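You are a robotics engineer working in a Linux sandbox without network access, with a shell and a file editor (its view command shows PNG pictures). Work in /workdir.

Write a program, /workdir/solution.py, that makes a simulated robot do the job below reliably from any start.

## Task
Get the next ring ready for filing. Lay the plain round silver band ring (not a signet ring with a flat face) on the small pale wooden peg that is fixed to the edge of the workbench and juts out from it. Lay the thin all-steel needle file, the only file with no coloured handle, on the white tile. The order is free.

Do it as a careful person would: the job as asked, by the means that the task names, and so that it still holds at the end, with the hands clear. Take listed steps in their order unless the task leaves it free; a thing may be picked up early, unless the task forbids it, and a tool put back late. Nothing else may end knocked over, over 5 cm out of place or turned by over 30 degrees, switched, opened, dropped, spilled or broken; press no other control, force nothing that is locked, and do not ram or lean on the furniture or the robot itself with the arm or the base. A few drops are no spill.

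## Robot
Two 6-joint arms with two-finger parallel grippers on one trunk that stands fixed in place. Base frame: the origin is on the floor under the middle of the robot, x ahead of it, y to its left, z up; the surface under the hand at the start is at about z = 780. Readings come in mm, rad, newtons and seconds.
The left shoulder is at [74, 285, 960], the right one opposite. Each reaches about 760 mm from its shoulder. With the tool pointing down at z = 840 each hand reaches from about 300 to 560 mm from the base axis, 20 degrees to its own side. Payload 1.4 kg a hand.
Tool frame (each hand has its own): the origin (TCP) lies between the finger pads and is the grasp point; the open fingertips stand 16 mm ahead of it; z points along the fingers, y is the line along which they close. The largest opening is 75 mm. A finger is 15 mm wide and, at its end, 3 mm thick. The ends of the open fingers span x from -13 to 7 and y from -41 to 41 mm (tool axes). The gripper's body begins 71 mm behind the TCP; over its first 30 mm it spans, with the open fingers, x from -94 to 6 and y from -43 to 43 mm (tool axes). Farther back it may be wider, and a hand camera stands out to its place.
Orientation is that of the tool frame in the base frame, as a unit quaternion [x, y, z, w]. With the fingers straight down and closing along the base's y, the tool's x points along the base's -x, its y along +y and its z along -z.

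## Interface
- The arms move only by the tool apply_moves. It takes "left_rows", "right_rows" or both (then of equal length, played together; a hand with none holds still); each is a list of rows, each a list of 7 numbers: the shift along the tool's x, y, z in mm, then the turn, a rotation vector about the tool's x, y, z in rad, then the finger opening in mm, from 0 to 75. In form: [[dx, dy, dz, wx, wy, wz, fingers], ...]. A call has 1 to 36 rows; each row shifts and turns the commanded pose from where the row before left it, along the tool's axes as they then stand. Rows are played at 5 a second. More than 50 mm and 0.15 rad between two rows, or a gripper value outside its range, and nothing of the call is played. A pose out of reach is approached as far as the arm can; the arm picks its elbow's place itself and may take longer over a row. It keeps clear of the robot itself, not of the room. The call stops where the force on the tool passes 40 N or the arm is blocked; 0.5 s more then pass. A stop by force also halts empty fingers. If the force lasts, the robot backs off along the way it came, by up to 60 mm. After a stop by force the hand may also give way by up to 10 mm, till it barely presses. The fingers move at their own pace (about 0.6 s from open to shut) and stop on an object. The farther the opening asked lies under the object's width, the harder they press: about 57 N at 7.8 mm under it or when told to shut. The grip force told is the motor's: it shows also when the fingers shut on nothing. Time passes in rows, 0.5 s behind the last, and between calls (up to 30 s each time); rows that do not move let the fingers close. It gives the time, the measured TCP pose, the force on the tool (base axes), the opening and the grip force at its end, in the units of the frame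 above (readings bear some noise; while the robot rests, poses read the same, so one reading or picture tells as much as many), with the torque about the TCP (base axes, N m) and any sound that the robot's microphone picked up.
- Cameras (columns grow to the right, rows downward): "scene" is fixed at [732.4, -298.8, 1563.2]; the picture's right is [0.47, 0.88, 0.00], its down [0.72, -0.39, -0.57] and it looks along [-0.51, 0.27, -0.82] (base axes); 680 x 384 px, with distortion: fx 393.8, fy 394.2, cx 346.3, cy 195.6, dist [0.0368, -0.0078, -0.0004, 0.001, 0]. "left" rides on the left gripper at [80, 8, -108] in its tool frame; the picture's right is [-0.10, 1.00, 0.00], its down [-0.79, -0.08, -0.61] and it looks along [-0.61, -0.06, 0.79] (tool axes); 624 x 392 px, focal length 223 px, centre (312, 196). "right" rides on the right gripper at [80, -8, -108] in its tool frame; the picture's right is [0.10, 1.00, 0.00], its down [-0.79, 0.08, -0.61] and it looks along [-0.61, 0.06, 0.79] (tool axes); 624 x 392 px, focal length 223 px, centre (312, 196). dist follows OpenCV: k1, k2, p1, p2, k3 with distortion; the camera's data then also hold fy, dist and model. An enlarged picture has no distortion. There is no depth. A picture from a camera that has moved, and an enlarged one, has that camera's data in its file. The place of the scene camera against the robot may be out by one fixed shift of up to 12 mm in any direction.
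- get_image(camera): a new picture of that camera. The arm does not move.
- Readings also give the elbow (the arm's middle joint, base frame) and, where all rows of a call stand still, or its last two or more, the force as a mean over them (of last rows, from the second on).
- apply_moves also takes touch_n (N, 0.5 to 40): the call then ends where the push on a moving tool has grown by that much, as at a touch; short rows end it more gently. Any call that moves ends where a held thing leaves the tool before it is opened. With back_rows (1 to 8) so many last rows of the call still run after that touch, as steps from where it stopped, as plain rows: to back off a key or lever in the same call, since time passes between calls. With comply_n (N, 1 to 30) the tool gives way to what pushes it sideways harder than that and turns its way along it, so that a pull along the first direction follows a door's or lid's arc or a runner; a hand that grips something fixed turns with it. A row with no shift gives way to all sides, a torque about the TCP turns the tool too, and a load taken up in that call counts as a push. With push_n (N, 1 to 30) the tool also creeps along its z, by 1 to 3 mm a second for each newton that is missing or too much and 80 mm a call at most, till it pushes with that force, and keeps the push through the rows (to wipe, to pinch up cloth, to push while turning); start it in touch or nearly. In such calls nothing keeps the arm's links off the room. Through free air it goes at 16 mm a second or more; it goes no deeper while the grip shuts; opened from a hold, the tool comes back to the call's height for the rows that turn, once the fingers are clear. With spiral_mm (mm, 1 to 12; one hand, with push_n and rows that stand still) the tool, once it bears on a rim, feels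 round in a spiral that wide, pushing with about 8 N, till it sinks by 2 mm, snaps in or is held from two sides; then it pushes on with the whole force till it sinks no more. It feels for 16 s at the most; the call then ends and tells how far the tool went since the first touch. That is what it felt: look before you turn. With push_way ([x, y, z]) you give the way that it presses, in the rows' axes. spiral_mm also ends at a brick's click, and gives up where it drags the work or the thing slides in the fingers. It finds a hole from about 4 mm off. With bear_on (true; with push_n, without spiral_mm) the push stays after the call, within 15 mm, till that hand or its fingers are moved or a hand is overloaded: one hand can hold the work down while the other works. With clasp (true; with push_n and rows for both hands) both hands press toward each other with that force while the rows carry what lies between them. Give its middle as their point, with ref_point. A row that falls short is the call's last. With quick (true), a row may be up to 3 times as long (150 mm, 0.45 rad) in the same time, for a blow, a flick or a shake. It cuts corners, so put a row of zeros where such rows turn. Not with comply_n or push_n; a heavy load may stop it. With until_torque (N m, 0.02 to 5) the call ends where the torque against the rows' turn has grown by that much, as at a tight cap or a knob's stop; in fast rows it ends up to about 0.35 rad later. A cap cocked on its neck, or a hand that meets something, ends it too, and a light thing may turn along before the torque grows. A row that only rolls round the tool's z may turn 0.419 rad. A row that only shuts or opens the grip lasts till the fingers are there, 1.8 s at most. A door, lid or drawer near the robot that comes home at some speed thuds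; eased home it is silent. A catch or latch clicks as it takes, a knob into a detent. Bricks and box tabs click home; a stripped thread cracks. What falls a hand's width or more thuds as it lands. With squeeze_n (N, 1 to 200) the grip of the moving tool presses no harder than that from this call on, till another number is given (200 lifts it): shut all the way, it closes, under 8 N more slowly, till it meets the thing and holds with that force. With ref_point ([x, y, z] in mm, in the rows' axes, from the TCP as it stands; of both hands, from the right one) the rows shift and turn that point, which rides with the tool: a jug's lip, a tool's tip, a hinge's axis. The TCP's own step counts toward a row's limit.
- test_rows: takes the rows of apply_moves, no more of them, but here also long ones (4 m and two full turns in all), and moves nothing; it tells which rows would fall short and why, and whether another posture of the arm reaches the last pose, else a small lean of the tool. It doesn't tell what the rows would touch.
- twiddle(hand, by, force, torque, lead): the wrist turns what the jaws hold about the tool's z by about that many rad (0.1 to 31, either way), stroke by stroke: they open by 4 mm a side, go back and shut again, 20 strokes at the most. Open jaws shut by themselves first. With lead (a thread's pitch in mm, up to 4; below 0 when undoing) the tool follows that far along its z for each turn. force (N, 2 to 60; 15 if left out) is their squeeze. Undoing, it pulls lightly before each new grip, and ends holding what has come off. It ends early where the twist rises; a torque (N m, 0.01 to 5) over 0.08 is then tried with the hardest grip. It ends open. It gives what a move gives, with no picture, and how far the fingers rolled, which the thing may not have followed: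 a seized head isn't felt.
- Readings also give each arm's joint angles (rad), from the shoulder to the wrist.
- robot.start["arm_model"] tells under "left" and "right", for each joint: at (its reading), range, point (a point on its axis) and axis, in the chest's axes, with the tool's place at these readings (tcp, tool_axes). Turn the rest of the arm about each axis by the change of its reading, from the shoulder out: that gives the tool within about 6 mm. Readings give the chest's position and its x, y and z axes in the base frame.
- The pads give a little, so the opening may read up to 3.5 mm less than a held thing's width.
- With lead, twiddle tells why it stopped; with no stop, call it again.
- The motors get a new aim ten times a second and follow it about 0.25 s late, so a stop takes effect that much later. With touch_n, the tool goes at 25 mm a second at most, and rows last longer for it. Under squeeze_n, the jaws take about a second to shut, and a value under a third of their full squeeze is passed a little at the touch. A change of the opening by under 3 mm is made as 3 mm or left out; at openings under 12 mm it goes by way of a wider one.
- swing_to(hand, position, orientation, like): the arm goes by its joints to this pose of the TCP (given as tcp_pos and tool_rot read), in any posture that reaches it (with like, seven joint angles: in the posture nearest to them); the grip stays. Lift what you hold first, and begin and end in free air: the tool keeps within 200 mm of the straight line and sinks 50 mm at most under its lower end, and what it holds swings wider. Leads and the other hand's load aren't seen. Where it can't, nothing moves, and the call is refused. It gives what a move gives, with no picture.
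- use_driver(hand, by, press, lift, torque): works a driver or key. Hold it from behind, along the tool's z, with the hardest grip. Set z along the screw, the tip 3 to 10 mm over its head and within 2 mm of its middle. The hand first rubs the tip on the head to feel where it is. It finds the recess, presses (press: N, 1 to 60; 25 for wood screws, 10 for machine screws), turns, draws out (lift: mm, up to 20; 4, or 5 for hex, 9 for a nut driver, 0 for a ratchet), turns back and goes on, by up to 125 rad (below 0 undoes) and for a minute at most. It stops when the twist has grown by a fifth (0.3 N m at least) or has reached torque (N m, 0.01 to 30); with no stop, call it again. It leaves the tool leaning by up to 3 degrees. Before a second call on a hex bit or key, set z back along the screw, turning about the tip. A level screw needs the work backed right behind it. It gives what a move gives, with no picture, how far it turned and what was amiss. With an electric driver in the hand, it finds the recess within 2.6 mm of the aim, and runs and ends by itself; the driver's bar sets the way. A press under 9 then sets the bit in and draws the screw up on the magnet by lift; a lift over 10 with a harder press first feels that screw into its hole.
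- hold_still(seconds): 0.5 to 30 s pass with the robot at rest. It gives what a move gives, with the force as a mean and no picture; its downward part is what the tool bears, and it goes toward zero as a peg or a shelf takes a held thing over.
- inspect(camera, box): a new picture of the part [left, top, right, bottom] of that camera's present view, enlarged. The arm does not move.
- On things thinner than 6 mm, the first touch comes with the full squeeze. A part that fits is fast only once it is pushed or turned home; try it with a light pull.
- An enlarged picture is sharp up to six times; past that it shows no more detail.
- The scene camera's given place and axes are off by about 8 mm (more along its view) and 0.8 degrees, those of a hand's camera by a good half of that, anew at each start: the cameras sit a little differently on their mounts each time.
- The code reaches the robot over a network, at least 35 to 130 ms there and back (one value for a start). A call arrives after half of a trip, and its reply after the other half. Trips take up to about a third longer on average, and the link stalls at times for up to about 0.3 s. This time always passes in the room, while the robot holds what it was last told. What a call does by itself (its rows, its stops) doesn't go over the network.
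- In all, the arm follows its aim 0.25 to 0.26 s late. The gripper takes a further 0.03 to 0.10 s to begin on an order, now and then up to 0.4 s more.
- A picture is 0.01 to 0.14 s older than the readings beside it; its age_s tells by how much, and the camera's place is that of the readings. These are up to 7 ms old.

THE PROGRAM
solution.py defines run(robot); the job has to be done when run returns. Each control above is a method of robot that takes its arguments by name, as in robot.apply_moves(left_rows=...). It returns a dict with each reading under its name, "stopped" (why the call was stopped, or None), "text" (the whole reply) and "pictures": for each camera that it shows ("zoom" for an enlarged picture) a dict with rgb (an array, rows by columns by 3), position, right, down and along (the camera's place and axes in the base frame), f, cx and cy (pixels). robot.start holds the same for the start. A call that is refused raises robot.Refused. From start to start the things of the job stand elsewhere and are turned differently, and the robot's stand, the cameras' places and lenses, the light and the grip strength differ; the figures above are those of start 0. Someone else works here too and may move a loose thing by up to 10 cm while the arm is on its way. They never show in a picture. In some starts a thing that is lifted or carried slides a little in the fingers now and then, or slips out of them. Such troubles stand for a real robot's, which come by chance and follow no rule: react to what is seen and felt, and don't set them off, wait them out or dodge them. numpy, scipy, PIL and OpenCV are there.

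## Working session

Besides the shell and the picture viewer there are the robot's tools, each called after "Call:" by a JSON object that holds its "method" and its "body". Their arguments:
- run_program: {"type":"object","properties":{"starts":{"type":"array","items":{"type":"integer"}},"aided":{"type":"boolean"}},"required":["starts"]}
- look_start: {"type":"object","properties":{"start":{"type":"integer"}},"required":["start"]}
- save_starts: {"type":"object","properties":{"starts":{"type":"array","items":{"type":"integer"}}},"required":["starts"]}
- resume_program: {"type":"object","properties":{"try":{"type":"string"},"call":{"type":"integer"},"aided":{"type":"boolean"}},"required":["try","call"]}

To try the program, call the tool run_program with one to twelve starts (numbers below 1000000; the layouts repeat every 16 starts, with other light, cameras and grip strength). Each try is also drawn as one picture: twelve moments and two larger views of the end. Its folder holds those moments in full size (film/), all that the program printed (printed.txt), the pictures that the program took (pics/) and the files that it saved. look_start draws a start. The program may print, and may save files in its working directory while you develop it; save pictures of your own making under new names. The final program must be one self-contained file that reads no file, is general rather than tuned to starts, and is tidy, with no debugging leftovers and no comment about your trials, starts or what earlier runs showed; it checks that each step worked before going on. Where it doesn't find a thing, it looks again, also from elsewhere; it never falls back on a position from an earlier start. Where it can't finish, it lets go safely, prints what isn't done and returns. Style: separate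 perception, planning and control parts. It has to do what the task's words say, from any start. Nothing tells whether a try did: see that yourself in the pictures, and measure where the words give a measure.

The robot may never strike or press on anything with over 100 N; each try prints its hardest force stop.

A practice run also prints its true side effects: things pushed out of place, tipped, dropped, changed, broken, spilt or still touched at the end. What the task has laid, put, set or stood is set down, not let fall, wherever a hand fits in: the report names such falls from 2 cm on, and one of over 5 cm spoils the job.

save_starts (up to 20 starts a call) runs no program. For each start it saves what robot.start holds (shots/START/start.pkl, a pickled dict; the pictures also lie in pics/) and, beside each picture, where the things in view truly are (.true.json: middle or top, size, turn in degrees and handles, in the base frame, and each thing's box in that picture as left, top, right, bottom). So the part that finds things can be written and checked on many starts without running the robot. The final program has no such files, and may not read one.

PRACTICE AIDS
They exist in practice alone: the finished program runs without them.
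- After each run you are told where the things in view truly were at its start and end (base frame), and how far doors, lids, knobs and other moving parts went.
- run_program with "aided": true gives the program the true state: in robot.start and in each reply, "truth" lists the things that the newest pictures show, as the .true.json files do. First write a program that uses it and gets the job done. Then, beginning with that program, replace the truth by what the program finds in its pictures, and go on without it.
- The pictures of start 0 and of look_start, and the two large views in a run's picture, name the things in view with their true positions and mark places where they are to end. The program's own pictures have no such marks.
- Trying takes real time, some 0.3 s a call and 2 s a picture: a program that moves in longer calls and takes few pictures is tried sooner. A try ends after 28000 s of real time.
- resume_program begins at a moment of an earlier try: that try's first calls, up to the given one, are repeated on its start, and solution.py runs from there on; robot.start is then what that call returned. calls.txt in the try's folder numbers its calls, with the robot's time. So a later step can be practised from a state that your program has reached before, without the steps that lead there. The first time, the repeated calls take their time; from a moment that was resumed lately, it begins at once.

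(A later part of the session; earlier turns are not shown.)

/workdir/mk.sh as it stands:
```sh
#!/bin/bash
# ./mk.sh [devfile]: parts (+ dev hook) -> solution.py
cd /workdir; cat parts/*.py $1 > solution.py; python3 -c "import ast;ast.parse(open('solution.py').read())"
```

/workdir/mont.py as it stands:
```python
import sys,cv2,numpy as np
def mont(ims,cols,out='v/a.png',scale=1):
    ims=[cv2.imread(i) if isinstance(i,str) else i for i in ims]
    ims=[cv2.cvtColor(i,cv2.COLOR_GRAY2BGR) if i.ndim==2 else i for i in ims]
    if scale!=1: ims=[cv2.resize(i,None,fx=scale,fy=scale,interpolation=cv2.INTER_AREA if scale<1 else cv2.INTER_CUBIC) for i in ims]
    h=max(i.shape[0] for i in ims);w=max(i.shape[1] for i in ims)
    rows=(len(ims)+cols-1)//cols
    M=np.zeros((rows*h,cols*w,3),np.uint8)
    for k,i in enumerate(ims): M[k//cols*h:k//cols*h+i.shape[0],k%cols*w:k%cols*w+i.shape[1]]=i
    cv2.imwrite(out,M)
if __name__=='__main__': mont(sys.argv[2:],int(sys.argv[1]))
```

Call:
{"method": "run_program", "body": {"starts": [100,101,102,103,104,105,106,107,108,109,110,111]}}

```text
start 100: the program ran to its end; ended at 347 s after 250 calls; force stops 0; side effects: none; picture: runs/017_start100/film.png
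truly, at the start (base frame, mm): plain band ring middle [233.0, -159.0, 785.0], turned 113.0 degrees; bench pin middle [198.0, -168.0, 786.0], turned -90.0 degrees; half-round needle file middle [245.0, -115.0, 782.0], turned 107.0 degrees; white tile top [575.0, -97.0, 786.0], turned -94.0 degrees; signet ring middle [283.0, -6.0, 791.0], turned -100.0 degrees; signet ring middle [299.0, -4.0, 790.0], turned 158.0 degrees; signet ring middle [254.0, 29.0, 792.0], turned -96.0 degrees; signet ring middle [268.0, -46.0, 788.0], turned 78.0 degrees; signet ring middle [267.0, 72.0, 790.0], turned -92.0 degrees; signet ring middle [281.0, -58.0, 789.0], turned -126.0 degrees; soldering brick middle [281.0, -364.0, 798.0], turned -90.0 degrees; paintbrush middle [357.0, -38.0, 784.0], turned -147.0 degrees; flat-nose pliers middle [350.0, -228.0, 784.0], turned 9.0 degrees; tweezers arm middle [296.0, -251.0, 784.0], turned to 0.0 degrees (shut 0.0, open 4.0); steel tweezers middle [304.0, -247.0, 784.0], turned -1.0 degrees; flat-nose pliers handle middle [350.0, -217.0, 783.0], turned to 0.0 degrees (shut 0.0, open 28.0)
truly, at the end (base frame, mm): plain band ring middle [198.0, -168.0, 797.0], turned 113.0 degrees; bench pin middle [198.0, -168.0, 786.0], turned -90.0 degrees; half-round needle file middle [575.0, -97.0, 788.0], turned 10.0 degrees; white tile top [575.0, -97.0, 786.0], turned -94.0 degrees; tweezers arm middle [296.0, -251.0, 784.0], turned to 0.0 degrees (shut 0.0, open 4.0); flat-nose pliers middle [350.0, -228.0, 784.0], turned 9.0 degrees; steel tweezers middle [304.0, -247.0, 784.0], turned -1.0 degrees; flat-nose pliers handle middle [350.0, -217.0, 783.0], turned to 0.0 degrees (shut 0.0, open 28.0); brass wire brush middle [241.0, -224.0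, 798.0], turned -165.0 degrees; crucible shard middle [302.0, -186.0, 782.0], turned -90.0 degrees; soldering brick middle [281.0, -364.0, 798.0], turned -90.0 degrees; rouge bar middle [370.0, 370.0, 791.0], turned -75.0 degrees; red bottle cap middle [320.0, -145.0, 786.0], turned -90.0 degrees; flat needle file middle [445.0, -238.0, 783.0], turned -86.0 degrees; round needle file middle [467.0, -246.0, 783.0], turned -89.0 degrees; polishing mop middle [520.0, 283.0, 888.0], turned to -0.0 degrees (shut 0.0, open 360.0)
truly, parts that move: tweezers arm turns from 0 (shut) to 4 (open) degrees: 0 at the start, 0 to 0 on the way, 0 at the end; flat-nose pliers handle turns from 0 (shut) to 28 (open) degrees: 0 at the start, 0 to 0 on the way, 0 at the end; round-nose pliers handle turns from 0 (shut) to 28 (open) degrees: 0 at the start, 0 to 0 on the way, 0 at the end; polishing mop turns from 0 (shut) to 360 (open) degrees: -0 at the start, -0 to -0 on the way, -0 at the end; polisher switch turns from 13 (shut) to -13 (open) degrees: 13 at the start, 13 to 13 on the way, 13 at the end; catch drawer slides from 0 (shut) to 270 (open) mm: 0 at the start, 0 to 0 on the way, 0 at the end

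start 101: the program ran to its end; ended at 208 s after 165 calls; force stops 0; side effects: none; picture: runs/017_start101/film.png
truly, at the start (base frame, mm): plain band ring middle [211.0, -145.0, 785.0], turned 49.0 degrees; bench pin middle [198.0, -168.0, 786.0], turned -90.0 degrees; half-round needle file middle [245.0, -115.0, 782.0], turned 107.0 degrees; white tile top [575.0, -97.0, 786.0], turned -94.0 degrees; signet ring middle [254.0, 29.0, 792.0], turned -96.0 degrees; signet ring middle [283.0, -6.0, 791.0], turned -100.0 degrees; signet ring middle [299.0, -4.0, 790.0], turned 158.0 degrees; signet ring middle [267.0, 72.0, 790.0], turned -92.0 degrees; brass wire brush middle [241.0, -224.0, 798.0], turned -165.0 degrees; tweezers arm middle [296.0, -251.0, 784.0], turned to 0.0 degrees (shut 0.0, open 4.0); steel tweezers middle [304.0, -247.0, 784.0], turned -1.0 degrees; flat-nose pliers middle [350.0, -228.0, 784.0], turned 9.0 degrees; signet ring middle [268.0, -46.0, 788.0], turned 78.0 degrees; flat-nose pliers handle middle [350.0, -217.0, 783.0], turned to 0.0 degrees (shut 0.0, open 28.0); signet ring middle [281.0, -58.0, 789.0], turned -126.0 degrees; crucible shard middle [302.0, -186.0, 782.0], turned -90.0 degrees
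truly, at the end (base frame, mm): plain band ring middle [200.0, -167.0, 797.0], turned 19.0 degrees; bench pin middle [198.0, -168.0, 786.0], turned -90.0 degrees; half-round needle file middle [583.0, -93.0, 788.0], turned 11.0 degrees; white tile top [575.0, -97.0, 786.0], turned -94.0 degrees; flat-nose pliers middle [350.0, -228.0, 784.0], turned 9.0 degrees; tweezers arm middle [296.0, -251.0, 784.0], turned to 0.0 degrees (shut 0.0, open 4.0); steel tweezers middle [304.0, -247.0, 784.0], turned -1.0 degrees; flat-nose pliers handle middle [350.0, -217.0, 783.0], turned to 0.0 degrees (shut 0.0, open 28.0); brass wire brush middle [241.0, -224.0, 798.0], turned -165.0 degrees; crucible shard middle [302.0, -186.0, 782.0], turned -90.0 degrees; soldering brick middle [281.0, -364.0, 798.0], turned -90.0 degrees; rouge bar middle [370.0, 370.0, 791.0], turned -75.0 degrees; red bottle cap middle [320.0, -145.0, 786.0], turned -90.0 degrees; flat needle file middle [445.0, -238.0, 783.0], turned -86.0 degrees; round needle file middle [467.0, -246.0, 783.0], turned -89.0 degrees; square needle file middle [489.0, -254.0, 783.0], turned -92.0 degrees
truly, parts that move: tweezers arm turns from 0 (shut) to 4 (open) degrees: 0 at the start, 0 to 0 on the way, 0 at the end; flat-nose pliers handle turns from 0 (shut) to 28 (open) degrees: 0 at the start, 0 to 0 on the way, 0 at the end; polisher switch turns from 13 (shut) to -13 (open) degrees: 13 at the start, 13 to 13 on the way, 13 at the end; polishing mop turns from 0 (shut) to 360 (open) degrees: -0 at the start, -0 to -0 on the way, -0 at the end; round-nose pliers handle turns from 0 (shut) to 28 (open) degrees: 0 at the start, 0 to 0 on the way, 0 at the end; catch drawer slides from 0 (shut) to 270 (open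) mm: 0 at the start, 0 to 0 on the way, 0 at the end

start 102: the program ran to its end; ended at 212 s after 161 calls; force stops 0; side effects: none; picture: runs/017_start102/film.png
truly, at the start (base frame, mm): plain band ring middle [236.0, -137.0, 785.0], turned 12.0 degrees; bench pin middle [198.0, -168.0, 786.0], turned -90.0 degrees; half-round needle file middle [245.0, -115.0, 782.0], turned 107.0 degrees; white tile top [575.0, -97.0, 786.0], turned -94.0 degrees; signet ring middle [254.0, 29.0, 792.0], turned -96.0 degrees; signet ring middle [283.0, -6.0, 791.0], turned -100.0 degrees; soldering brick middle [281.0, -364.0, 798.0], turned -90.0 degrees; signet ring middle [299.0, -4.0, 790.0], turned 158.0 degrees; signet ring middle [267.0, 72.0, 790.0], turned -92.0 degrees; signet ring middle [268.0, -46.0, 788.0], turned 78.0 degrees; tweezers arm middle [296.0, -251.0, 784.0], turned to 0.0 degrees (shut 0.0, open 4.0); signet ring middle [281.0, -58.0, 789.0], turned -126.0 degrees; steel tweezers middle [304.0, -247.0, 784.0], turned -1.0 degrees; brass wire brush middle [241.0, -223.0, 798.0], turned -165.0 degrees; paintbrush middle [357.0, -38.0, 784.0], turned -147.0 degrees; flat-nose pliers middle [350.0, -228.0, 784.0], turned 9.0 degrees
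truly, at the end (base frame, mm): plain band ring middle [199.0, -167.0, 797.0], turned 11.0 degrees; bench pin middle [198.0, -168.0, 786.0], turned -90.0 degrees; half-round needle file middle [580.0, -93.0, 788.0], turned 10.0 degrees; white tile top [575.0, -97.0, 786.0], turned -94.0 degrees; flat-nose pliers middle [350.0, -228.0, 784.0], turned 9.0 degrees; tweezers arm middle [296.0, -251.0, 784.0], turned to 0.0 degrees (shut 0.0, open 4.0); steel tweezers middle [304.0, -247.0, 784.0], turned -1.0 degrees; flat-nose pliers handle middle [350.0, -217.0, 783.0], turned to 0.0 degrees (shut 0.0, open 28.0); brass wire brush middle [241.0, -223.0, 798.0], turned -165.0 degrees; crucible shard middle [302.0, -186.0, 782.0], turned -90.0 degrees; soldering brick middle [281.0, -364.0, 798.0], turned -90.0 degrees; rouge bar middle [370.0, 370.0, 791.0], turned -75.0 degrees; red bottle cap middle [320.0, -145.0, 786.0], turned -90.0 degrees; flat needle file middle [445.0, -238.0, 783.0], turned -86.0 degrees; round needle file middle [467.0, -246.0, 783.0], turned -89.0 degrees; square needle file middle [489.0, -254.0, 783.0], turned -92.0 degrees
truly, parts that move: tweezers arm turns from 0 (shut) to 4 (open) degrees: 0 at the start, 0 to 0 on the way, 0 at the end; flat-nose pliers handle turns from 0 (shut) to 28 (open) degrees: 0 at the start, 0 to 0 on the way, 0 at the end; polisher switch turns from 13 (shut) to -13 (open) degrees: 13 at the start, 13 to 13 on the way, 13 at the end; polishing mop turns from 0 (shut) to 360 (open) degrees: -0 at the start, -0 to -0 on the way, -0 at the end; round-nose pliers handle turns from 0 (shut) to 28 (open) degrees: 0 at the start, 0 to 0 on the way, 0 at the end; catch drawer slides from 0 (shut) to 270 (open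) mm: 0 at the start, 0 to 0 on the way, 0 at the end

start 103: the program ran to its end; ended at 212 s after 157 calls; force stops 0; side effects: none; picture: runs/017_start103/film.png
truly, at the start (base frame, mm): plain band ring middle [249.0, -173.0, 785.0], turned 170.0 degrees; bench pin middle [198.0, -168.0, 786.0], turned -90.0 degrees; half-round needle file middle [245.0, -115.0, 782.0], turned 107.0 degrees; white tile top [575.0, -97.0, 786.0], turned -94.0 degrees; signet ring middle [254.0, 29.0, 792.0], turned -96.0 degrees; signet ring middle [283.0, -6.0, 791.0], turned -100.0 degrees; signet ring middle [299.0, -4.0, 790.0], turned 158.0 degrees; signet ring middle [267.0, 72.0, 790.0], turned -92.0 degrees; signet ring middle [268.0, -46.0, 788.0], turned 78.0 degrees; signet ring middle [281.0, -58.0, 789.0], turned -126.0 degrees; paintbrush middle [357.0, -38.0, 784.0], turned -147.0 degrees; brass wire brush middle [241.0, -224.0, 798.0], turned -165.0 degrees; red bottle cap middle [320.0, -145.0, 786.0], turned -90.0 degrees; tweezers arm middle [296.0, -251.0, 784.0], turned to 0.0 degrees (shut 0.0, open 4.0); steel tweezers middle [304.0, -247.0, 784.0], turned -1.0 degrees; flat-nose pliers middle [350.0, -228.0, 784.0], turned 9.0 degrees
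truly, at the end (base frame, mm): plain band ring middle [198.0, -169.0, 797.0], turned 171.0 degrees; bench pin middle [198.0, -168.0, 786.0], turned -90.0 degrees; half-round needle file middle [581.0, -93.0, 788.0], turned 10.0 degrees; white tile top [575.0, -97.0, 786.0], turned -94.0 degrees; tweezers arm middle [296.0, -251.0, 784.0], turned to 0.0 degrees (shut 0.0, open 4.0); flat-nose pliers middle [350.0, -228.0, 784.0], turned 9.0 degrees; steel tweezers middle [304.0, -247.0, 784.0], turned -1.0 degrees; flat-nose pliers handle middle [350.0, -217.0, 783.0], turned to 0.0 degrees (shut 0.0, open 28.0); brass wire brush middle [241.0, -224.0, 798.0], turned -165.0 degrees; crucible shard middle [302.0, -186.0, 782.0], turned -90.0 degrees; rouge bar middle [370.0, 370.0, 791.0], turned -75.0 degrees; soldering brick middle [281.0, -364.0, 798.0], turned -90.0 degrees; red bottle cap middle [320.0, -145.0, 786.0], turned -90.0 degrees; flat needle file middle [445.0, -238.0, 783.0], turned -86.0 degrees; round needle file middle [467.0, -246.0, 783.0], turned -89.0 degrees; polisher switch middle [456.0, 385.0, 809.0], turned to 13.0 degrees (shut 13.0, open -13.0)
truly, parts that move: tweezers arm turns from 0 (shut) to 4 (open) degrees: 0 at the start, 0 to 0 on the way, 0 at the end; polisher switch turns from 13 (shut) to -13 (open) degrees: 13 at the start, 13 to 13 on the way, 13 at the end; polishing mop turns from 0 (shut) to 360 (open) degrees: -0 at the start, -0 to -0 on the way, -0 at the end; flat-nose pliers handle turns from 0 (shut) to 28 (open) degrees: 0 at the start, 0 to 0 on the way, 0 at the end; round-nose pliers handle turns from 0 (shut) to 28 (open) degrees: 0 at the start, 0 to 0 on the way, 0 at the end; catch drawer slides from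 0 (shut) to 270 (open) mm: 0 at the start, 0 to 0 on the way, 0 at the end

start 104: the program ran to its end; ended at 215 s after 157 calls; force stops 0; side effects: none; picture: runs/017_start104/film.png
truly, at the start (base frame, mm): plain band ring middle [274.0, -149.0, 785.0], turned 167.0 degrees; bench pin middle [198.0, -168.0, 786.0], turned -90.0 degrees; half-round needle file middle [245.0, -115.0, 782.0], turned 107.0 degrees; white tile top [575.0, -97.0, 786.0], turned -94.0 degrees; signet ring middle [283.0, -6.0, 791.0], turned -100.0 degrees; signet ring middle [299.0, -4.0, 790.0], turned 158.0 degrees; signet ring middle [254.0, 29.0, 792.0], turned -96.0 degrees; brass wire brush middle [241.0, -224.0, 798.0], turned -165.0 degrees; signet ring middle [268.0, -46.0, 788.0], turned 78.0 degrees; tweezers arm middle [296.0, -251.0, 784.0], turned to 0.0 degrees (shut 0.0, open 4.0); steel tweezers middle [304.0, -247.0, 784.0], turned -1.0 degrees; signet ring middle [281.0, -58.0, 789.0], turned -126.0 degrees; signet ring middle [267.0, 72.0, 790.0], turned -92.0 degrees; flat-nose pliers middle [350.0, -228.0, 784.0], turned 9.0 degrees; flat-nose pliers handle middle [350.0, -217.0, 783.0], turned to 0.0 degrees (shut 0.0, open 28.0); paintbrush middle [357.0, -38.0, 784.0], turned -147.0 degrees
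truly, at the end (base frame, mm): plain band ring middle [198.0, -168.0, 797.0], turned -177.0 degrees; bench pin middle [198.0, -168.0, 786.0], turned -90.0 degrees; half-round needle file middle [582.0, -94.0, 788.0], turned 10.0 degrees; white tile top [575.0, -97.0, 786.0], turned -94.0 degrees; flat-nose pliers middle [350.0, -228.0, 784.0], turned 9.0 degrees; tweezers arm middle [296.0, -251.0, 784.0], turned to 0.0 degrees (shut 0.0, open 4.0); steel tweezers middle [304.0, -247.0, 784.0], turned -1.0 degrees; flat-nose pliers handle middle [350.0, -217.0, 783.0], turned to 0.0 degrees (shut 0.0, open 28.0); brass wire brush middle [241.0, -224.0, 798.0], turned -165.0 degrees; crucible shard middle [302.0, -186.0, 782.0], turned -90.0 degrees; soldering brick middle [281.0, -364.0, 798.0], turned -90.0 degrees; rouge bar middle [370.0, 370.0, 791.0], turned -75.0 degrees; red bottle cap middle [320.0, -145.0, 786.0], turned -90.0 degrees; flat needle file middle [445.0, -238.0, 783.0], turned -86.0 degrees; round needle file middle [467.0, -246.0, 783.0], turned -89.0 degrees; square needle file middle [489.0, -254.0, 783.0], turned -92.0 degrees
truly, parts that move: tweezers arm turns from 0 (shut) to 4 (open) degrees: 0 at the start, 0 to 0 on the way, 0 at the end; flat-nose pliers handle turns from 0 (shut) to 28 (open) degrees: 0 at the start, 0 to 0 on the way, 0 at the end; polishing mop turns from 0 (shut) to 360 (open) degrees: -0 at the start, -0 to -0 on the way, -0 at the end; polisher switch turns from 13 (shut) to -13 (open) degrees: 13 at the start, 13 to 13 on the way, 13 at the end; round-nose pliers handle turns from 0 (shut) to 28 (open) degrees: 0 at the start, 0 to 0 on the way, 0 at the end; catch drawer slides from 0 (shut) to 270 (open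) mm: 0 at the start, 0 to 0 on the way, 0 at the end

start 105: the program ran to its end; ended at 242 s after 182 calls; force stops 0; side effects: none; picture: runs/017_start105/film.png
truly, at the start (base frame, mm): plain band ring middle [223.0, -149.0, 785.0], turned 35.0 degrees; bench pin middle [198.0, -168.0, 786.0], turned -90.0 degrees; half-round needle file middle [245.0, -115.0, 782.0], turned 107.0 degrees; white tile top [575.0, -97.0, 786.0], turned -94.0 degrees; signet ring middle [283.0, -6.0, 791.0], turned -100.0 degrees; signet ring middle [254.0, 29.0, 792.0], turned -96.0 degrees; brass wire brush middle [241.0, -224.0, 798.0], turned -165.0 degrees; signet ring middle [299.0, -4.0, 790.0], turned 158.0 degrees; tweezers arm middle [296.0, -251.0, 784.0], turned to 0.0 degrees (shut 0.0, open 4.0); steel tweezers middle [304.0, -247.0, 784.0], turned -1.0 degrees; signet ring middle [268.0, -46.0, 788.0], turned 78.0 degrees; signet ring middle [281.0, -58.0, 789.0], turned -126.0 degrees; signet ring middle [267.0, 72.0, 790.0], turned -92.0 degrees; flat-nose pliers middle [350.0, -228.0, 784.0], turned 9.0 degrees; soldering brick middle [281.0, -364.0, 798.0], turned -90.0 degrees; flat-nose pliers handle middle [350.0, -217.0, 783.0], turned to 0.0 degrees (shut 0.0, open 28.0)
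truly, at the end (base frame, mm): plain band ring middle [198.0, -167.0, 797.0], turned 25.0 degrees; bench pin middle [198.0, -168.0, 786.0], turned -90.0 degrees; half-round needle file middle [578.0, -94.0, 788.0], turned 9.0 degrees; white tile top [575.0, -97.0, 786.0], turned -94.0 degrees; tweezers arm middle [296.0, -251.0, 784.0], turned to 0.0 degrees (shut 0.0, open 4.0); steel tweezers middle [304.0, -247.0, 784.0], turned -1.0 degrees; flat-nose pliers middle [350.0, -228.0, 784.0], turned 9.0 degrees; flat-nose pliers handle middle [350.0, -217.0, 783.0], turned to 0.0 degrees (shut 0.0, open 28.0); brass wire brush middle [241.0, -224.0, 798.0], turned -165.0 degrees; crucible shard middle [302.0, -186.0, 782.0], turned -90.0 degrees; rouge bar middle [370.0, 370.0, 791.0], turned -75.0 degrees; soldering brick middle [281.0, -364.0, 798.0], turned -90.0 degrees; red bottle cap middle [320.0, -145.0, 786.0], turned -90.0 degrees; flat needle file middle [445.0, -238.0, 783.0], turned -86.0 degrees; round needle file middle [467.0, -246.0, 783.0], turned -89.0 degrees; polisher switch middle [456.0, 385.0, 809.0], turned to 13.0 degrees (shut 13.0, open -13.0)
truly, parts that move: tweezers arm turns from 0 (shut) to 4 (open) degrees: 0 at the start, 0 to 0 on the way, 0 at the end; flat-nose pliers handle turns from 0 (shut) to 28 (open) degrees: 0 at the start, 0 to 0 on the way, 0 at the end; polishing mop turns from 0 (shut) to 360 (open) degrees: -0 at the start, -0 to -0 on the way, -0 at the end; polisher switch turns from 13 (shut) to -13 (open) degrees: 13 at the start, 13 to 13 on the way, 13 at the end; round-nose pliers handle turns from 0 (shut) to 28 (open) degrees: 0 at the start, 0 to 0 on the way, 0 at the end; catch drawer slides from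 0 (shut) to 270 (open) mm: 0 at the start, 0 to 0 on the way, 0 at the end

start 106: the program ran to its end; ended at 212 s after 154 calls; force stops 0; side effects: none; picture: runs/017_start106/film.png
truly, at the start (base frame, mm): plain band ring middle [243.0, -166.0, 785.0], turned 62.0 degrees; bench pin middle [198.0, -168.0, 786.0], turned -90.0 degrees; half-round needle file middle [245.0, -115.0, 782.0], turned 107.0 degrees; white tile top [575.0, -97.0, 786.0], turned -94.0 degrees; signet ring middle [283.0, -6.0, 791.0], turned -100.0 degrees; signet ring middle [299.0, -4.0, 790.0], turned 158.0 degrees; signet ring middle [254.0, 29.0, 792.0], turned -96.0 degrees; signet ring middle [268.0, -46.0, 788.0], turned 78.0 degrees; brass wire brush middle [241.0, -223.0, 798.0], turned -165.0 degrees; signet ring middle [281.0, -58.0, 789.0], turned -126.0 degrees; soldering brick middle [281.0, -364.0, 798.0], turned -90.0 degrees; tweezers arm middle [296.0, -251.0, 784.0], turned to 0.0 degrees (shut 0.0, open 4.0); steel tweezers middle [304.0, -247.0, 784.0], turned -1.0 degrees; signet ring middle [267.0, 72.0, 790.0], turned -92.0 degrees; paintbrush middle [357.0, -38.0, 784.0], turned -147.0 degrees; flat-nose pliers middle [350.0, -228.0, 784.0], turned 9.0 degrees
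truly, at the end (base frame, mm): plain band ring middle [199.0, -166.0, 797.0], turned 63.0 degrees; bench pin middle [198.0, -168.0, 786.0], turned -90.0 degrees; half-round needle file middle [577.0, -94.0, 788.0], turned 9.0 degrees; white tile top [575.0, -97.0, 786.0], turned -94.0 degrees; tweezers arm middle [296.0, -251.0, 784.0], turned to 0.0 degrees (shut 0.0, open 4.0); flat-nose pliers middle [350.0, -228.0, 784.0], turned 9.0 degrees; steel tweezers middle [304.0, -247.0, 784.0], turned -1.0 degrees; flat-nose pliers handle middle [350.0, -217.0, 783.0], turned to 0.0 degrees (shut 0.0, open 28.0); brass wire brush middle [241.0, -223.0, 798.0], turned -165.0 degrees; crucible shard middle [302.0, -186.0, 782.0], turned -90.0 degrees; soldering brick middle [281.0, -364.0, 798.0], turned -90.0 degrees; rouge bar middle [370.0, 370.0, 791.0], turned -75.0 degrees; red bottle cap middle [320.0, -145.0, 786.0], turned -90.0 degrees; flat needle file middle [445.0, -238.0, 783.0], turned -86.0 degrees; round needle file middle [467.0, -246.0, 783.0], turned -89.0 degrees; polisher switch middle [455.0, 385.0, 809.0], turned to 13.0 degrees (shut 13.0, open -13.0)
truly, parts that move: tweezers arm turns from 0 (shut) to 4 (open) degrees: 0 at the start, 0 to 0 on the way, 0 at the end; flat-nose pliers handle turns from 0 (shut) to 28 (open) degrees: 0 at the start, 0 to 0 on the way, 0 at the end; polisher switch turns from 13 (shut) to -13 (open) degrees: 13 at the start, 13 to 13 on the way, 13 at the end; polishing mop turns from 0 (shut) to 360 (open) degrees: -0 at the start, -0 to -0 on the way, -0 at the end; round-nose pliers handle turns from 0 (shut) to 28 (open) degrees: 0 at the start, 0 to 0 on the way, 0 at the end; catch drawer slides from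 0 (shut) to 270 (open) mm: 0 at the start, 0 to 0 on the way, 0 at the end
Not done: laying the all-steel file on the white tile; the white tile wasn't found.
Not done: laying the ring on the bench pin; it wasn't found.

start 107: the program ran to its end; ended at 204 s after 151 calls; force stops 0; side effects: none; picture: runs/017_start107/film.png
truly, at the start (base frame, mm): plain band ring middle [239.0, -160.0, 785.0], turned -157.0 degrees; bench pin middle [198.0, -168.0, 786.0], turned -90.0 degrees; half-round needle file middle [245.0, -115.0, 782.0], turned 107.0 degrees; white tile top [575.0, -97.0, 786.0], turned -94.0 degrees; signet ring middle [254.0, 29.0, 792.0], turned -96.0 degrees; signet ring middle [267.0, 72.0, 790.0], turned -92.0 degrees; signet ring middle [283.0, -6.0, 791.0], turned -100.0 degrees; signet ring middle [299.0, -4.0, 790.0], turned 158.0 degrees; signet ring middle [268.0, -46.0, 788.0], turned 78.0 degrees; signet ring middle [281.0, -58.0, 789.0], turned -126.0 degrees; brass wire brush middle [241.0, -223.0, 798.0], turned -165.0 degrees; paintbrush middle [357.0, -38.0, 784.0], turned -147.0 degrees; tweezers arm middle [296.0, -251.0, 784.0], turned to 0.0 degrees (shut 0.0, open 4.0); steel tweezers middle [304.0, -247.0, 784.0], turned -1.0 degrees; flat-nose pliers middle [350.0, -228.0, 784.0], turned 9.0 degrees; flat-nose pliers handle middle [350.0, -217.0, 783.0], turned to 0.0 degrees (shut 0.0, open 28.0)
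truly, at the end (base frame, mm): plain band ring middle [199.0, -168.0, 797.0], turned -151.0 degrees; bench pin middle [198.0, -168.0, 786.0], turned -90.0 degrees; half-round needle file middle [582.0, -93.0, 788.0], turned 11.0 degrees; white tile top [575.0, -97.0, 786.0], turned -94.0 degrees; tweezers arm middle [296.0, -251.0, 784.0], turned to 0.0 degrees (shut 0.0, open 4.0); steel tweezers middle [304.0, -247.0, 784.0], turned -1.0 degrees; flat-nose pliers middle [350.0, -228.0, 784.0], turned 9.0 degrees; flat-nose pliers handle middle [350.0, -217.0, 783.0], turned to 0.0 degrees (shut 0.0, open 28.0); brass wire brush middle [241.0, -223.0, 798.0], turned -165.0 degrees; crucible shard middle [302.0, -186.0, 782.0], turned -90.0 degrees; soldering brick middle [281.0, -364.0, 798.0], turned -90.0 degrees; rouge bar middle [370.0, 370.0, 791.0], turned -75.0 degrees; red bottle cap middle [320.0, -145.0, 786.0], turned -90.0 degrees; flat needle file middle [445.0, -238.0, 783.0], turned -86.0 degrees; round needle file middle [467.0, -246.0, 783.0], turned -89.0 degrees; polisher switch middle [455.0, 385.0, 809.0], turned to 13.0 degrees (shut 13.0, open -13.0)
truly, parts that move: tweezers arm turns from 0 (shut) to 4 (open) degrees: 0 at the start, 0 to 0 on the way, 0 at the end; flat-nose pliers handle turns from 0 (shut) to 28 (open) degrees: 0 at the start, 0 to 0 on the way, 0 at the end; polisher switch turns from 13 (shut) to -13 (open) degrees: 13 at the start, 13 to 13 on the way, 13 at the end; polishing mop turns from 0 (shut) to 360 (open) degrees: -0 at the start, -0 to -0 on the way, -0 at the end; round-nose pliers handle turns from 0 (shut) to 28 (open) degrees: 0 at the start, 0 to 0 on the way, 0 at the end; catch drawer slides from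 0 (shut) to 270 (open) mm: 0 at the start, 0 to 0 on the way, 0 at the end

start 108: the program ran to its end; ended at 218 s after 157 calls; force stops 0; side effects: none; picture: runs/017_start108/film.png
truly, at the start (base frame, mm): plain band ring middle [224.0, -153.0, 785.0], turned 3.0 degrees; bench pin middle [198.0, -168.0, 786.0], turned -90.0 degrees; half-round needle file middle [245.0, -115.0, 782.0], turned 107.0 degrees; white tile top [575.0, -97.0, 786.0], turned -94.0 degrees; signet ring middle [254.0, 29.0, 792.0], turned -96.0 degrees; brass wire brush middle [241.0, -224.0, 798.0], turned -165.0 degrees; signet ring middle [283.0, -6.0, 791.0], turned -100.0 degrees; signet ring middle [267.0, 72.0, 790.0], turned -92.0 degrees; signet ring middle [299.0, -4.0, 790.0], turned 158.0 degrees; tweezers arm middle [296.0, -251.0, 784.0], turned to 0.0 degrees (shut 0.0, open 4.0); steel tweezers middle [304.0, -247.0, 784.0], turned -1.0 degrees; signet ring middle [268.0, -46.0, 788.0], turned 78.0 degrees; flat-nose pliers middle [350.0, -228.0, 784.0], turned 9.0 degrees; soldering brick middle [281.0, -364.0, 798.0], turned -90.0 degrees; flat-nose pliers handle middle [350.0, -217.0, 783.0], turned to 0.0 degrees (shut 0.0, open 28.0); signet ring middle [281.0, -58.0, 789.0], turned -126.0 degrees
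truly, at the end (base frame, mm): plain band ring middle [200.0, -167.0, 797.0], turned 2.0 degrees; bench pin middle [198.0, -168.0, 786.0], turned -90.0 degrees; half-round needle file middle [578.0, -95.0, 788.0], turned 10.0 degrees; white tile top [575.0, -97.0, 786.0], turned -94.0 degrees; tweezers arm middle [296.0, -251.0, 784.0], turned to 0.0 degrees (shut 0.0, open 4.0); steel tweezers middle [304.0, -247.0, 784.0], turned -1.0 degrees; flat-nose pliers middle [350.0, -228.0, 784.0], turned 9.0 degrees; flat-nose pliers handle middle [350.0, -217.0, 783.0], turned to 0.0 degrees (shut 0.0, open 28.0); brass wire brush middle [241.0, -224.0, 798.0], turned -165.0 degrees; crucible shard middle [302.0, -186.0, 782.0], turned -90.0 degrees; soldering brick middle [281.0, -364.0, 798.0], turned -90.0 degrees; rouge bar middle [370.0, 370.0, 791.0], turned -75.0 degrees; red bottle cap middle [320.0, -145.0, 786.0], turned -90.0 degrees; flat needle file middle [445.0, -238.0, 783.0], turned -86.0 degrees; round needle file middle [467.0, -246.0, 783.0], turned -89.0 degrees; polisher switch middle [456.0, 385.0, 809.0], turned to 13.0 degrees (shut 13.0, open -13.0)
truly, parts that move: tweezers arm turns from 0 (shut) to 4 (open) degrees: 0 at the start, 0 to 0 on the way, 0 at the end; flat-nose pliers handle turns from 0 (shut) to 28 (open) degrees: 0 at the start, 0 to 0 on the way, 0 at the end; polisher switch turns from 13 (shut) to -13 (open) degrees: 13 at the start, 13 to 13 on the way, 13 at the end; polishing mop turns from 0 (shut) to 360 (open) degrees: -0 at the start, -0 to -0 on the way, -0 at the end; round-nose pliers handle turns from 0 (shut) to 28 (open) degrees: 0 at the start, 0 to 0 on the way, 0 at the end; catch drawer slides from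 0 (shut) to 270 (open) mm: 0 at the start, 0 to 0 on the way, 0 at the end

start 109: the program ran to its end; ended at 207 s after 153 calls; force stops 0; side effects: none; picture: runs/017_start109/film.png
truly, at the start (base frame, mm): plain band ring middle [218.0, -101.0, 785.0], turned 129.0 degrees; bench pin middle [198.0, -168.0, 786.0], turned -90.0 degrees; half-round needle file middle [245.0, -115.0, 782.0], turned 107.0 degrees; white tile top [575.0, -97.0, 786.0], turned -94.0 degrees; signet ring middle [283.0, -6.0, 791.0], turned -100.0 degrees; signet ring middle [254.0, 29.0, 792.0], turned -96.0 degrees; signet ring middle [299.0, -4.0, 790.0], turned 158.0 degrees; signet ring middle [268.0, -46.0, 788.0], turned 78.0 degrees; signet ring middle [267.0, 72.0, 790.0], turned -92.0 degrees; signet ring middle [281.0, -58.0, 789.0], turned -126.0 degrees; paintbrush middle [357.0, -38.0, 784.0], turned -147.0 degrees; brass wire brush middle [241.0, -223.0, 798.0], turned -165.0 degrees; soldering brick middle [281.0, -364.0, 798.0], turned -90.0 degrees; tweezers arm middle [296.0, -251.0, 784.0], turned to 0.0 degrees (shut 0.0, open 4.0); steel tweezers middle [304.0, -247.0, 784.0], turned -1.0 degrees; red bottle cap middle [320.0, -145.0, 786.0], turned -90.0 degrees
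truly, at the end (base frame, mm): plain band ring middle [198.0, -167.0, 797.0], turned 129.0 degrees; bench pin middle [198.0, -168.0, 786.0], turned -90.0 degrees; half-round needle file middle [576.0, -93.0, 788.0], turned 10.0 degrees; white tile top [575.0, -97.0, 786.0], turned -94.0 degrees; tweezers arm middle [296.0, -251.0, 784.0], turned to 0.0 degrees (shut 0.0, open 4.0); steel tweezers middle [304.0, -247.0, 784.0], turned -1.0 degrees; flat-nose pliers middle [350.0, -228.0, 784.0], turned 9.0 degrees; flat-nose pliers handle middle [350.0, -217.0, 783.0], turned to 0.0 degrees (shut 0.0, open 28.0); brass wire brush middle [241.0, -223.0, 798.0], turned -165.0 degrees; crucible shard middle [302.0, -186.0, 782.0], turned -90.0 degrees; soldering brick middle [281.0, -364.0, 798.0], turned -90.0 degrees; rouge bar middle [370.0, 370.0, 791.0], turned -75.0 degrees; red bottle cap middle [320.0, -145.0, 786.0], turned -90.0 degrees; flat needle file middle [445.0, -238.0, 783.0], turned -86.0 degrees; round needle file middle [467.0, -246.0, 783.0], turned -89.0 degrees; polishing mop middle [520.0, 283.0, 888.0], turned to -0.0 degrees (shut 0.0, open 360.0)
truly, parts that move: tweezers arm turns from 0 (shut) to 4 (open) degrees: 0 at the start, 0 to 0 on the way, 0 at the end; polisher switch turns from 13 (shut) to -13 (open) degrees: 13 at the start, 13 to 13 on the way, 13 at the end; polishing mop turns from 0 (shut) to 360 (open) degrees: -0 at the start, -0 to -0 on the way, -0 at the end; flat-nose pliers handle turns from 0 (shut) to 28 (open) degrees: 0 at the start, 0 to 0 on the way, 0 at the end; round-nose pliers handle turns from 0 (shut) to 28 (open) degrees: 0 at the start, 0 to 0 on the way, 0 at the end; catch drawer slides from 0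 (shut) to 270 (open) mm: 0 at the start, 0 to 0 on the way, 0 at the end

start 110: the program ran to its end; ended at 202 s after 150 calls; force stops 0; side effects: none; picture: runs/017_start110/film.png
truly, at the start (base frame, mm): plain band ring middle [234.0, -163.0, 785.0], turned -51.0 degrees; bench pin middle [198.0, -168.0, 786.0], turned -90.0 degrees; half-round needle file middle [245.0, -115.0, 782.0], turned 107.0 degrees; white tile top [575.0, -97.0, 786.0], turned -94.0 degrees; signet ring middle [254.0, 29.0, 792.0], turned -96.0 degrees; signet ring middle [267.0, 72.0, 790.0], turned -92.0 degrees; signet ring middle [283.0, -6.0, 791.0], turned -100.0 degrees; signet ring middle [299.0, -4.0, 790.0], turned 158.0 degrees; signet ring middle [268.0, -46.0, 788.0], turned 78.0 degrees; signet ring middle [281.0, -58.0, 789.0], turned -126.0 degrees; paintbrush middle [357.0, -38.0, 784.0], turned -147.0 degrees; brass wire brush middle [241.0, -224.0, 798.0], turned -165.0 degrees; tweezers arm middle [296.0, -251.0, 784.0], turned to 0.0 degrees (shut 0.0, open 4.0); steel tweezers middle [304.0, -247.0, 784.0], turned -1.0 degrees; flat-nose pliers middle [350.0, -228.0, 784.0], turned 9.0 degrees; flat-nose pliers handle middle [350.0, -217.0, 783.0], turned to 0.0 degrees (shut 0.0, open 28.0)
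truly, at the end (base frame, mm): plain band ring middle [200.0, -167.0, 797.0], turned -51.0 degrees; bench pin middle [198.0, -168.0, 786.0], turned -90.0 degrees; half-round needle file middle [583.0, -92.0, 788.0], turned 11.0 degrees; white tile top [575.0, -97.0, 786.0], turned -94.0 degrees; flat-nose pliers middle [350.0, -228.0, 784.0], turned 9.0 degrees; tweezers arm middle [296.0, -251.0, 784.0], turned to 0.0 degrees (shut 0.0, open 4.0); steel tweezers middle [304.0, -247.0, 784.0], turned -1.0 degrees; flat-nose pliers handle middle [350.0, -217.0, 783.0], turned to 0.0 degrees (shut 0.0, open 28.0); brass wire brush middle [241.0, -224.0, 798.0], turned -165.0 degrees; crucible shard middle [302.0, -186.0, 782.0], turned -90.0 degrees; soldering brick middle [281.0, -364.0, 798.0], turned -90.0 degrees; rouge bar middle [370.0, 370.0, 791.0], turned -75.0 degrees; red bottle cap middle [320.0, -145.0, 786.0], turned -90.0 degrees; flat needle file middle [445.0, -238.0, 783.0], turned -86.0 degrees; round needle file middle [467.0, -246.0, 783.0], turned -89.0 degrees; square needle file middle [489.0, -254.0, 783.0], turned -92.0 degrees
truly, parts that move: tweezers arm turns from 0 (shut) to 4 (open) degrees: 0 at the start, 0 to 0 on the way, 0 at the end; flat-nose pliers handle turns from 0 (shut) to 28 (open) degrees: 0 at the start, 0 to 0 on the way, 0 at the end; polishing mop turns from 0 (shut) to 360 (open) degrees: -0 at the start, -0 to -0 on the way, -0 at the end; polisher switch turns from 13 (shut) to -13 (open) degrees: 13 at the start, 13 to 13 on the way, 13 at the end; round-nose pliers handle turns from 0 (shut) to 28 (open) degrees: 0 at the start, 0 to 0 on the way, 0 at the end; catch drawer slides from 0 (shut) to 270 (open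) mm: 0 at the start, 0 to 0 on the way, 0 at the end

start 111: the program ran to its end; ended at 208 s after 148 calls; force stops 0; side effects: none; picture: runs/017_start111/film.png
truly, at the start (base frame, mm): plain band ring middle [279.0, -125.0, 785.0], turned -88.0 degrees; bench pin middle [198.0, -168.0, 786.0], turned -90.0 degrees; half-round needle file middle [245.0, -115.0, 782.0], turned 107.0 degrees; white tile top [575.0, -97.0, 786.0], turned -94.0 degrees; signet ring middle [254.0, 29.0, 792.0], turned -96.0 degrees; soldering brick middle [281.0, -364.0, 798.0], turned -90.0 degrees; signet ring middle [283.0, -6.0, 791.0], turned -100.0 degrees; signet ring middle [299.0, -4.0, 790.0], turned 158.0 degrees; signet ring middle [267.0, 72.0, 790.0], turned -92.0 degrees; signet ring middle [268.0, -46.0, 788.0], turned 78.0 degrees; brass wire brush middle [241.0, -223.0, 798.0], turned -165.0 degrees; signet ring middle [281.0, -58.0, 789.0], turned -126.0 degrees; tweezers arm middle [296.0, -251.0, 784.0], turned to 0.0 degrees (shut 0.0, open 4.0); steel tweezers middle [304.0, -247.0, 784.0], turned -1.0 degrees; paintbrush middle [357.0, -38.0, 784.0], turned -147.0 degrees; flat-nose pliers middle [350.0, -228.0, 784.0], turned 9.0 degrees
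truly, at the end (base frame, mm): plain band ring middle [197.0, -168.0, 797.0], turned -144.0 degrees; bench pin middle [198.0, -168.0, 786.0], turned -90.0 degrees; half-round needle file middle [577.0, -95.0, 788.0], turned 10.0 degrees; white tile top [575.0, -97.0, 786.0], turned -94.0 degrees; tweezers arm middle [296.0, -251.0, 784.0], turned to 0.0 degrees (shut 0.0, open 4.0); steel tweezers middle [304.0, -247.0, 784.0], turned -1.0 degrees; flat-nose pliers middle [350.0, -228.0, 784.0], turned 9.0 degrees; flat-nose pliers handle middle [350.0, -217.0, 783.0], turned to 0.0 degrees (shut 0.0, open 28.0); brass wire brush middle [241.0, -223.0, 798.0], turned -165.0 degrees; crucible shard middle [302.0, -186.0, 782.0], turned -90.0 degrees; soldering brick middle [281.0, -364.0, 798.0], turned -90.0 degrees; rouge bar middle [370.0, 370.0, 791.0], turned -75.0 degrees; red bottle cap middle [320.0, -145.0, 786.0], turned -90.0 degrees; flat needle file middle [445.0, -238.0, 783.0], turned -86.0 degrees; round needle file middle [467.0, -246.0, 783.0], turned -89.0 degrees; polishing mop middle [520.0, 283.0, 888.0], turned to -0.0 degrees (shut 0.0, open 360.0)
truly, parts that move: tweezers arm turns from 0 (shut) to 4 (open) degrees: 0 at the start, 0 to 0 on the way, 0 at the end; flat-nose pliers handle turns from 0 (shut) to 28 (open) degrees: 0 at the start, 0 to 0 on the way, 0 at the end; polisher switch turns from 13 (shut) to -13 (open) degrees: 13 at the start, 13 to 13 on the way, 13 at the end; polishing mop turns from 0 (shut) to 360 (open) degrees: -0 at the start, -0 to -0 on the way, -0 at the end; round-nose pliers handle turns from 0 (shut) to 28 (open) degrees: 0 at the start, 0 to 0 on the way, 0 at the end; catch drawer slides from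 0 (shut) to 270 (open) mm: 0 at the start, 0 to 0 on the way, 0 at the end
```

```bash
cd /workdir && md5sum solution.py && ls runs/017_start106 && tail -40 runs/017_start106/calls.txt | cut -c1-260; ls runs/017_start106/pics | tail -20
```

```text
370d21cad61302f71e16e39a428b9c9d  solution.py
calls.txt
film
film.png
pics
printed.txt
solution.py
115 151.7 s test_rows
116 153.7 s apply_moves
117 160.7 s apply_moves
118 160.8 s get_image
119 163.9 s apply_moves
120 165.3 s apply_moves
121 166.7 s apply_moves
122 168.1 s apply_moves
123 169.5 s apply_moves
124 170.9 s apply_moves
125 172.3 s apply_moves
126 173.7 s apply_moves
127 175.1 s apply_moves
128 176.5 s apply_moves
129 177.9 s apply_moves
130 179.3 s apply_moves
131 180.9 s apply_moves
132 182.9 s apply_moves
133 185.1 s apply_moves
134 185.2 s test_rows
135 186.2 s apply_moves
136 187.8 s apply_moves
137 187.9 s get_image
138 188.9 s inspect
139 190.5 s apply_moves
140 190.6 s get_image
141 191.6 s inspect
142 193.2 s apply_moves
143 193.3 s get_image
144 194.3 s inspect
145 194.4 s test_rows
146 198.2 s apply_moves
147 198.3 s get_image
148 199.8 s test_rows
149 201.6 s apply_moves
150 201.7 s get_image
151 203.4 s test_rows
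152 205.2 s apply_moves
153 205.2 s get_image
154 212.4 s apply_moves
141_right.json
141_right.png
162_right.json
162_right.png
163_zoom.json
163_zoom.png
166_right.json
166_right.png
167_zoom.json
167_zoom.png
169_right.json
169_right.png
170_zoom.json
170_zoom.png
173_right.json
173_right.png
177_right.json
177_right.png
180_right.json
180_right.png
```

View /workdir/runs/017_start106/film.png

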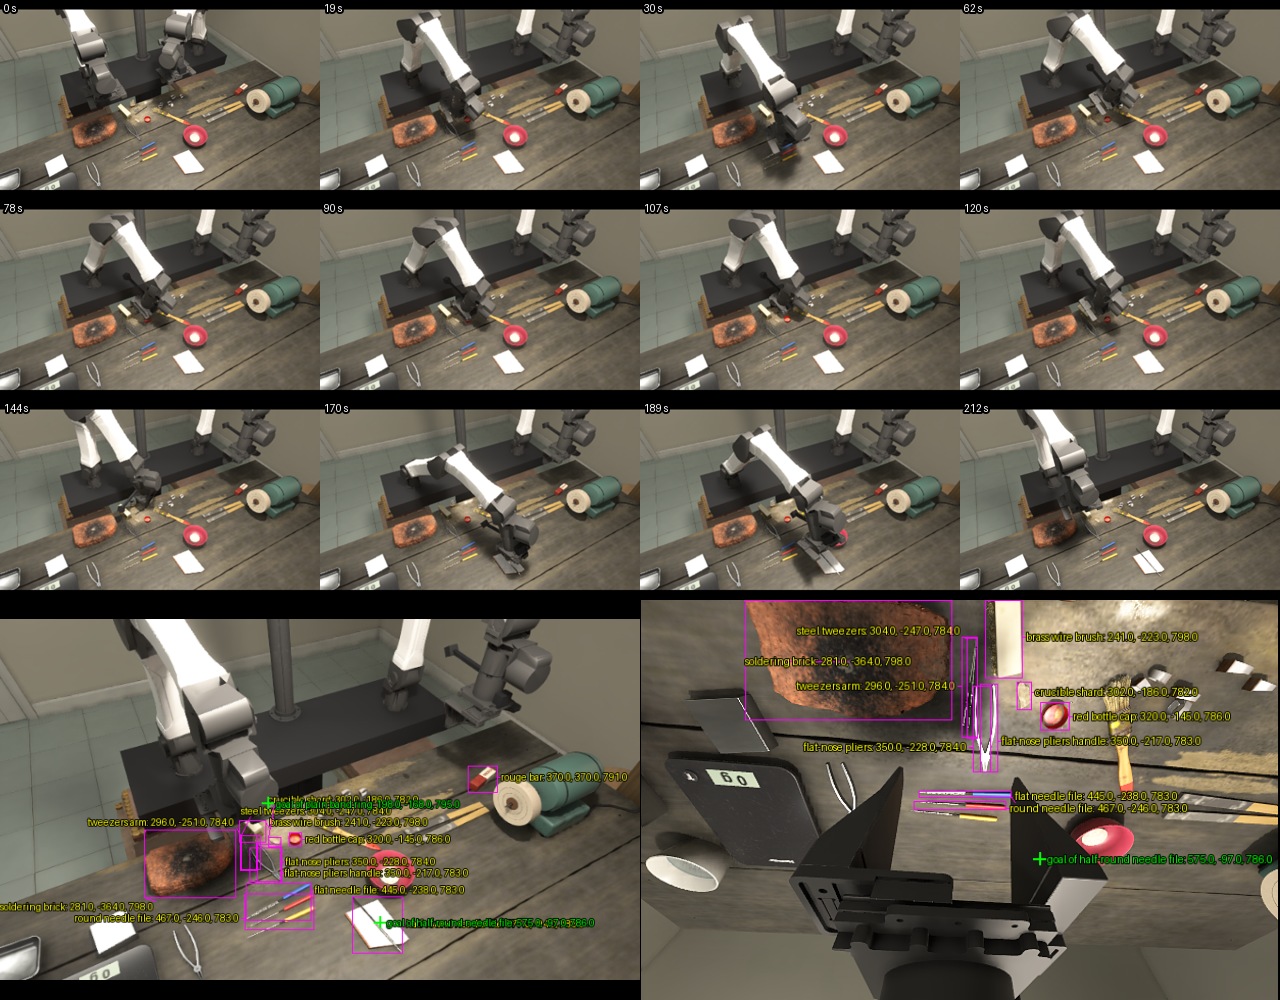

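```bash
cd /workdir && ./mk.sh exp/hook.py && cat dev.py
```

```text
import glob,pickle,sys,time
src=''.join(open(f).read() for f in sorted(glob.glob('/workdir/parts/*.py')))
exec(compile(src,'sol','exec'))
from mont import mont
np.set_printoptions(precision=2,suppress=True,linewidth=200)
class _E: calibrated=True
def loadviews(path):
    D=pickle.load(open(path,'rb'));out={}
    for t,v in D['views'].items():
        e=_E();e.mount=Pose(*v['mount'])
        s=Station(Reading(Pose(*v['read']),None,None,v['opening']),Pose(*v['tool']),e);L=v['lens']
        out[t]=View(s,dict(rgb=v['rgb'],f=L[0,0],cx=L[0,2]+.5,cy=L[1,2]+.5))
    return out,D['extra']
def bgr(x): return np.ascontiguousarray(x[...,::-1])
def gray(x,lo=None,hi=None):
    lo=np.percentile(x,1) if lo is None else lo;hi=np.percentile(x,99.7) if hi is None else hi
    return np.clip((x-lo)/(hi-lo+1e-9)*255,0,255).astype(np.uint8)
```

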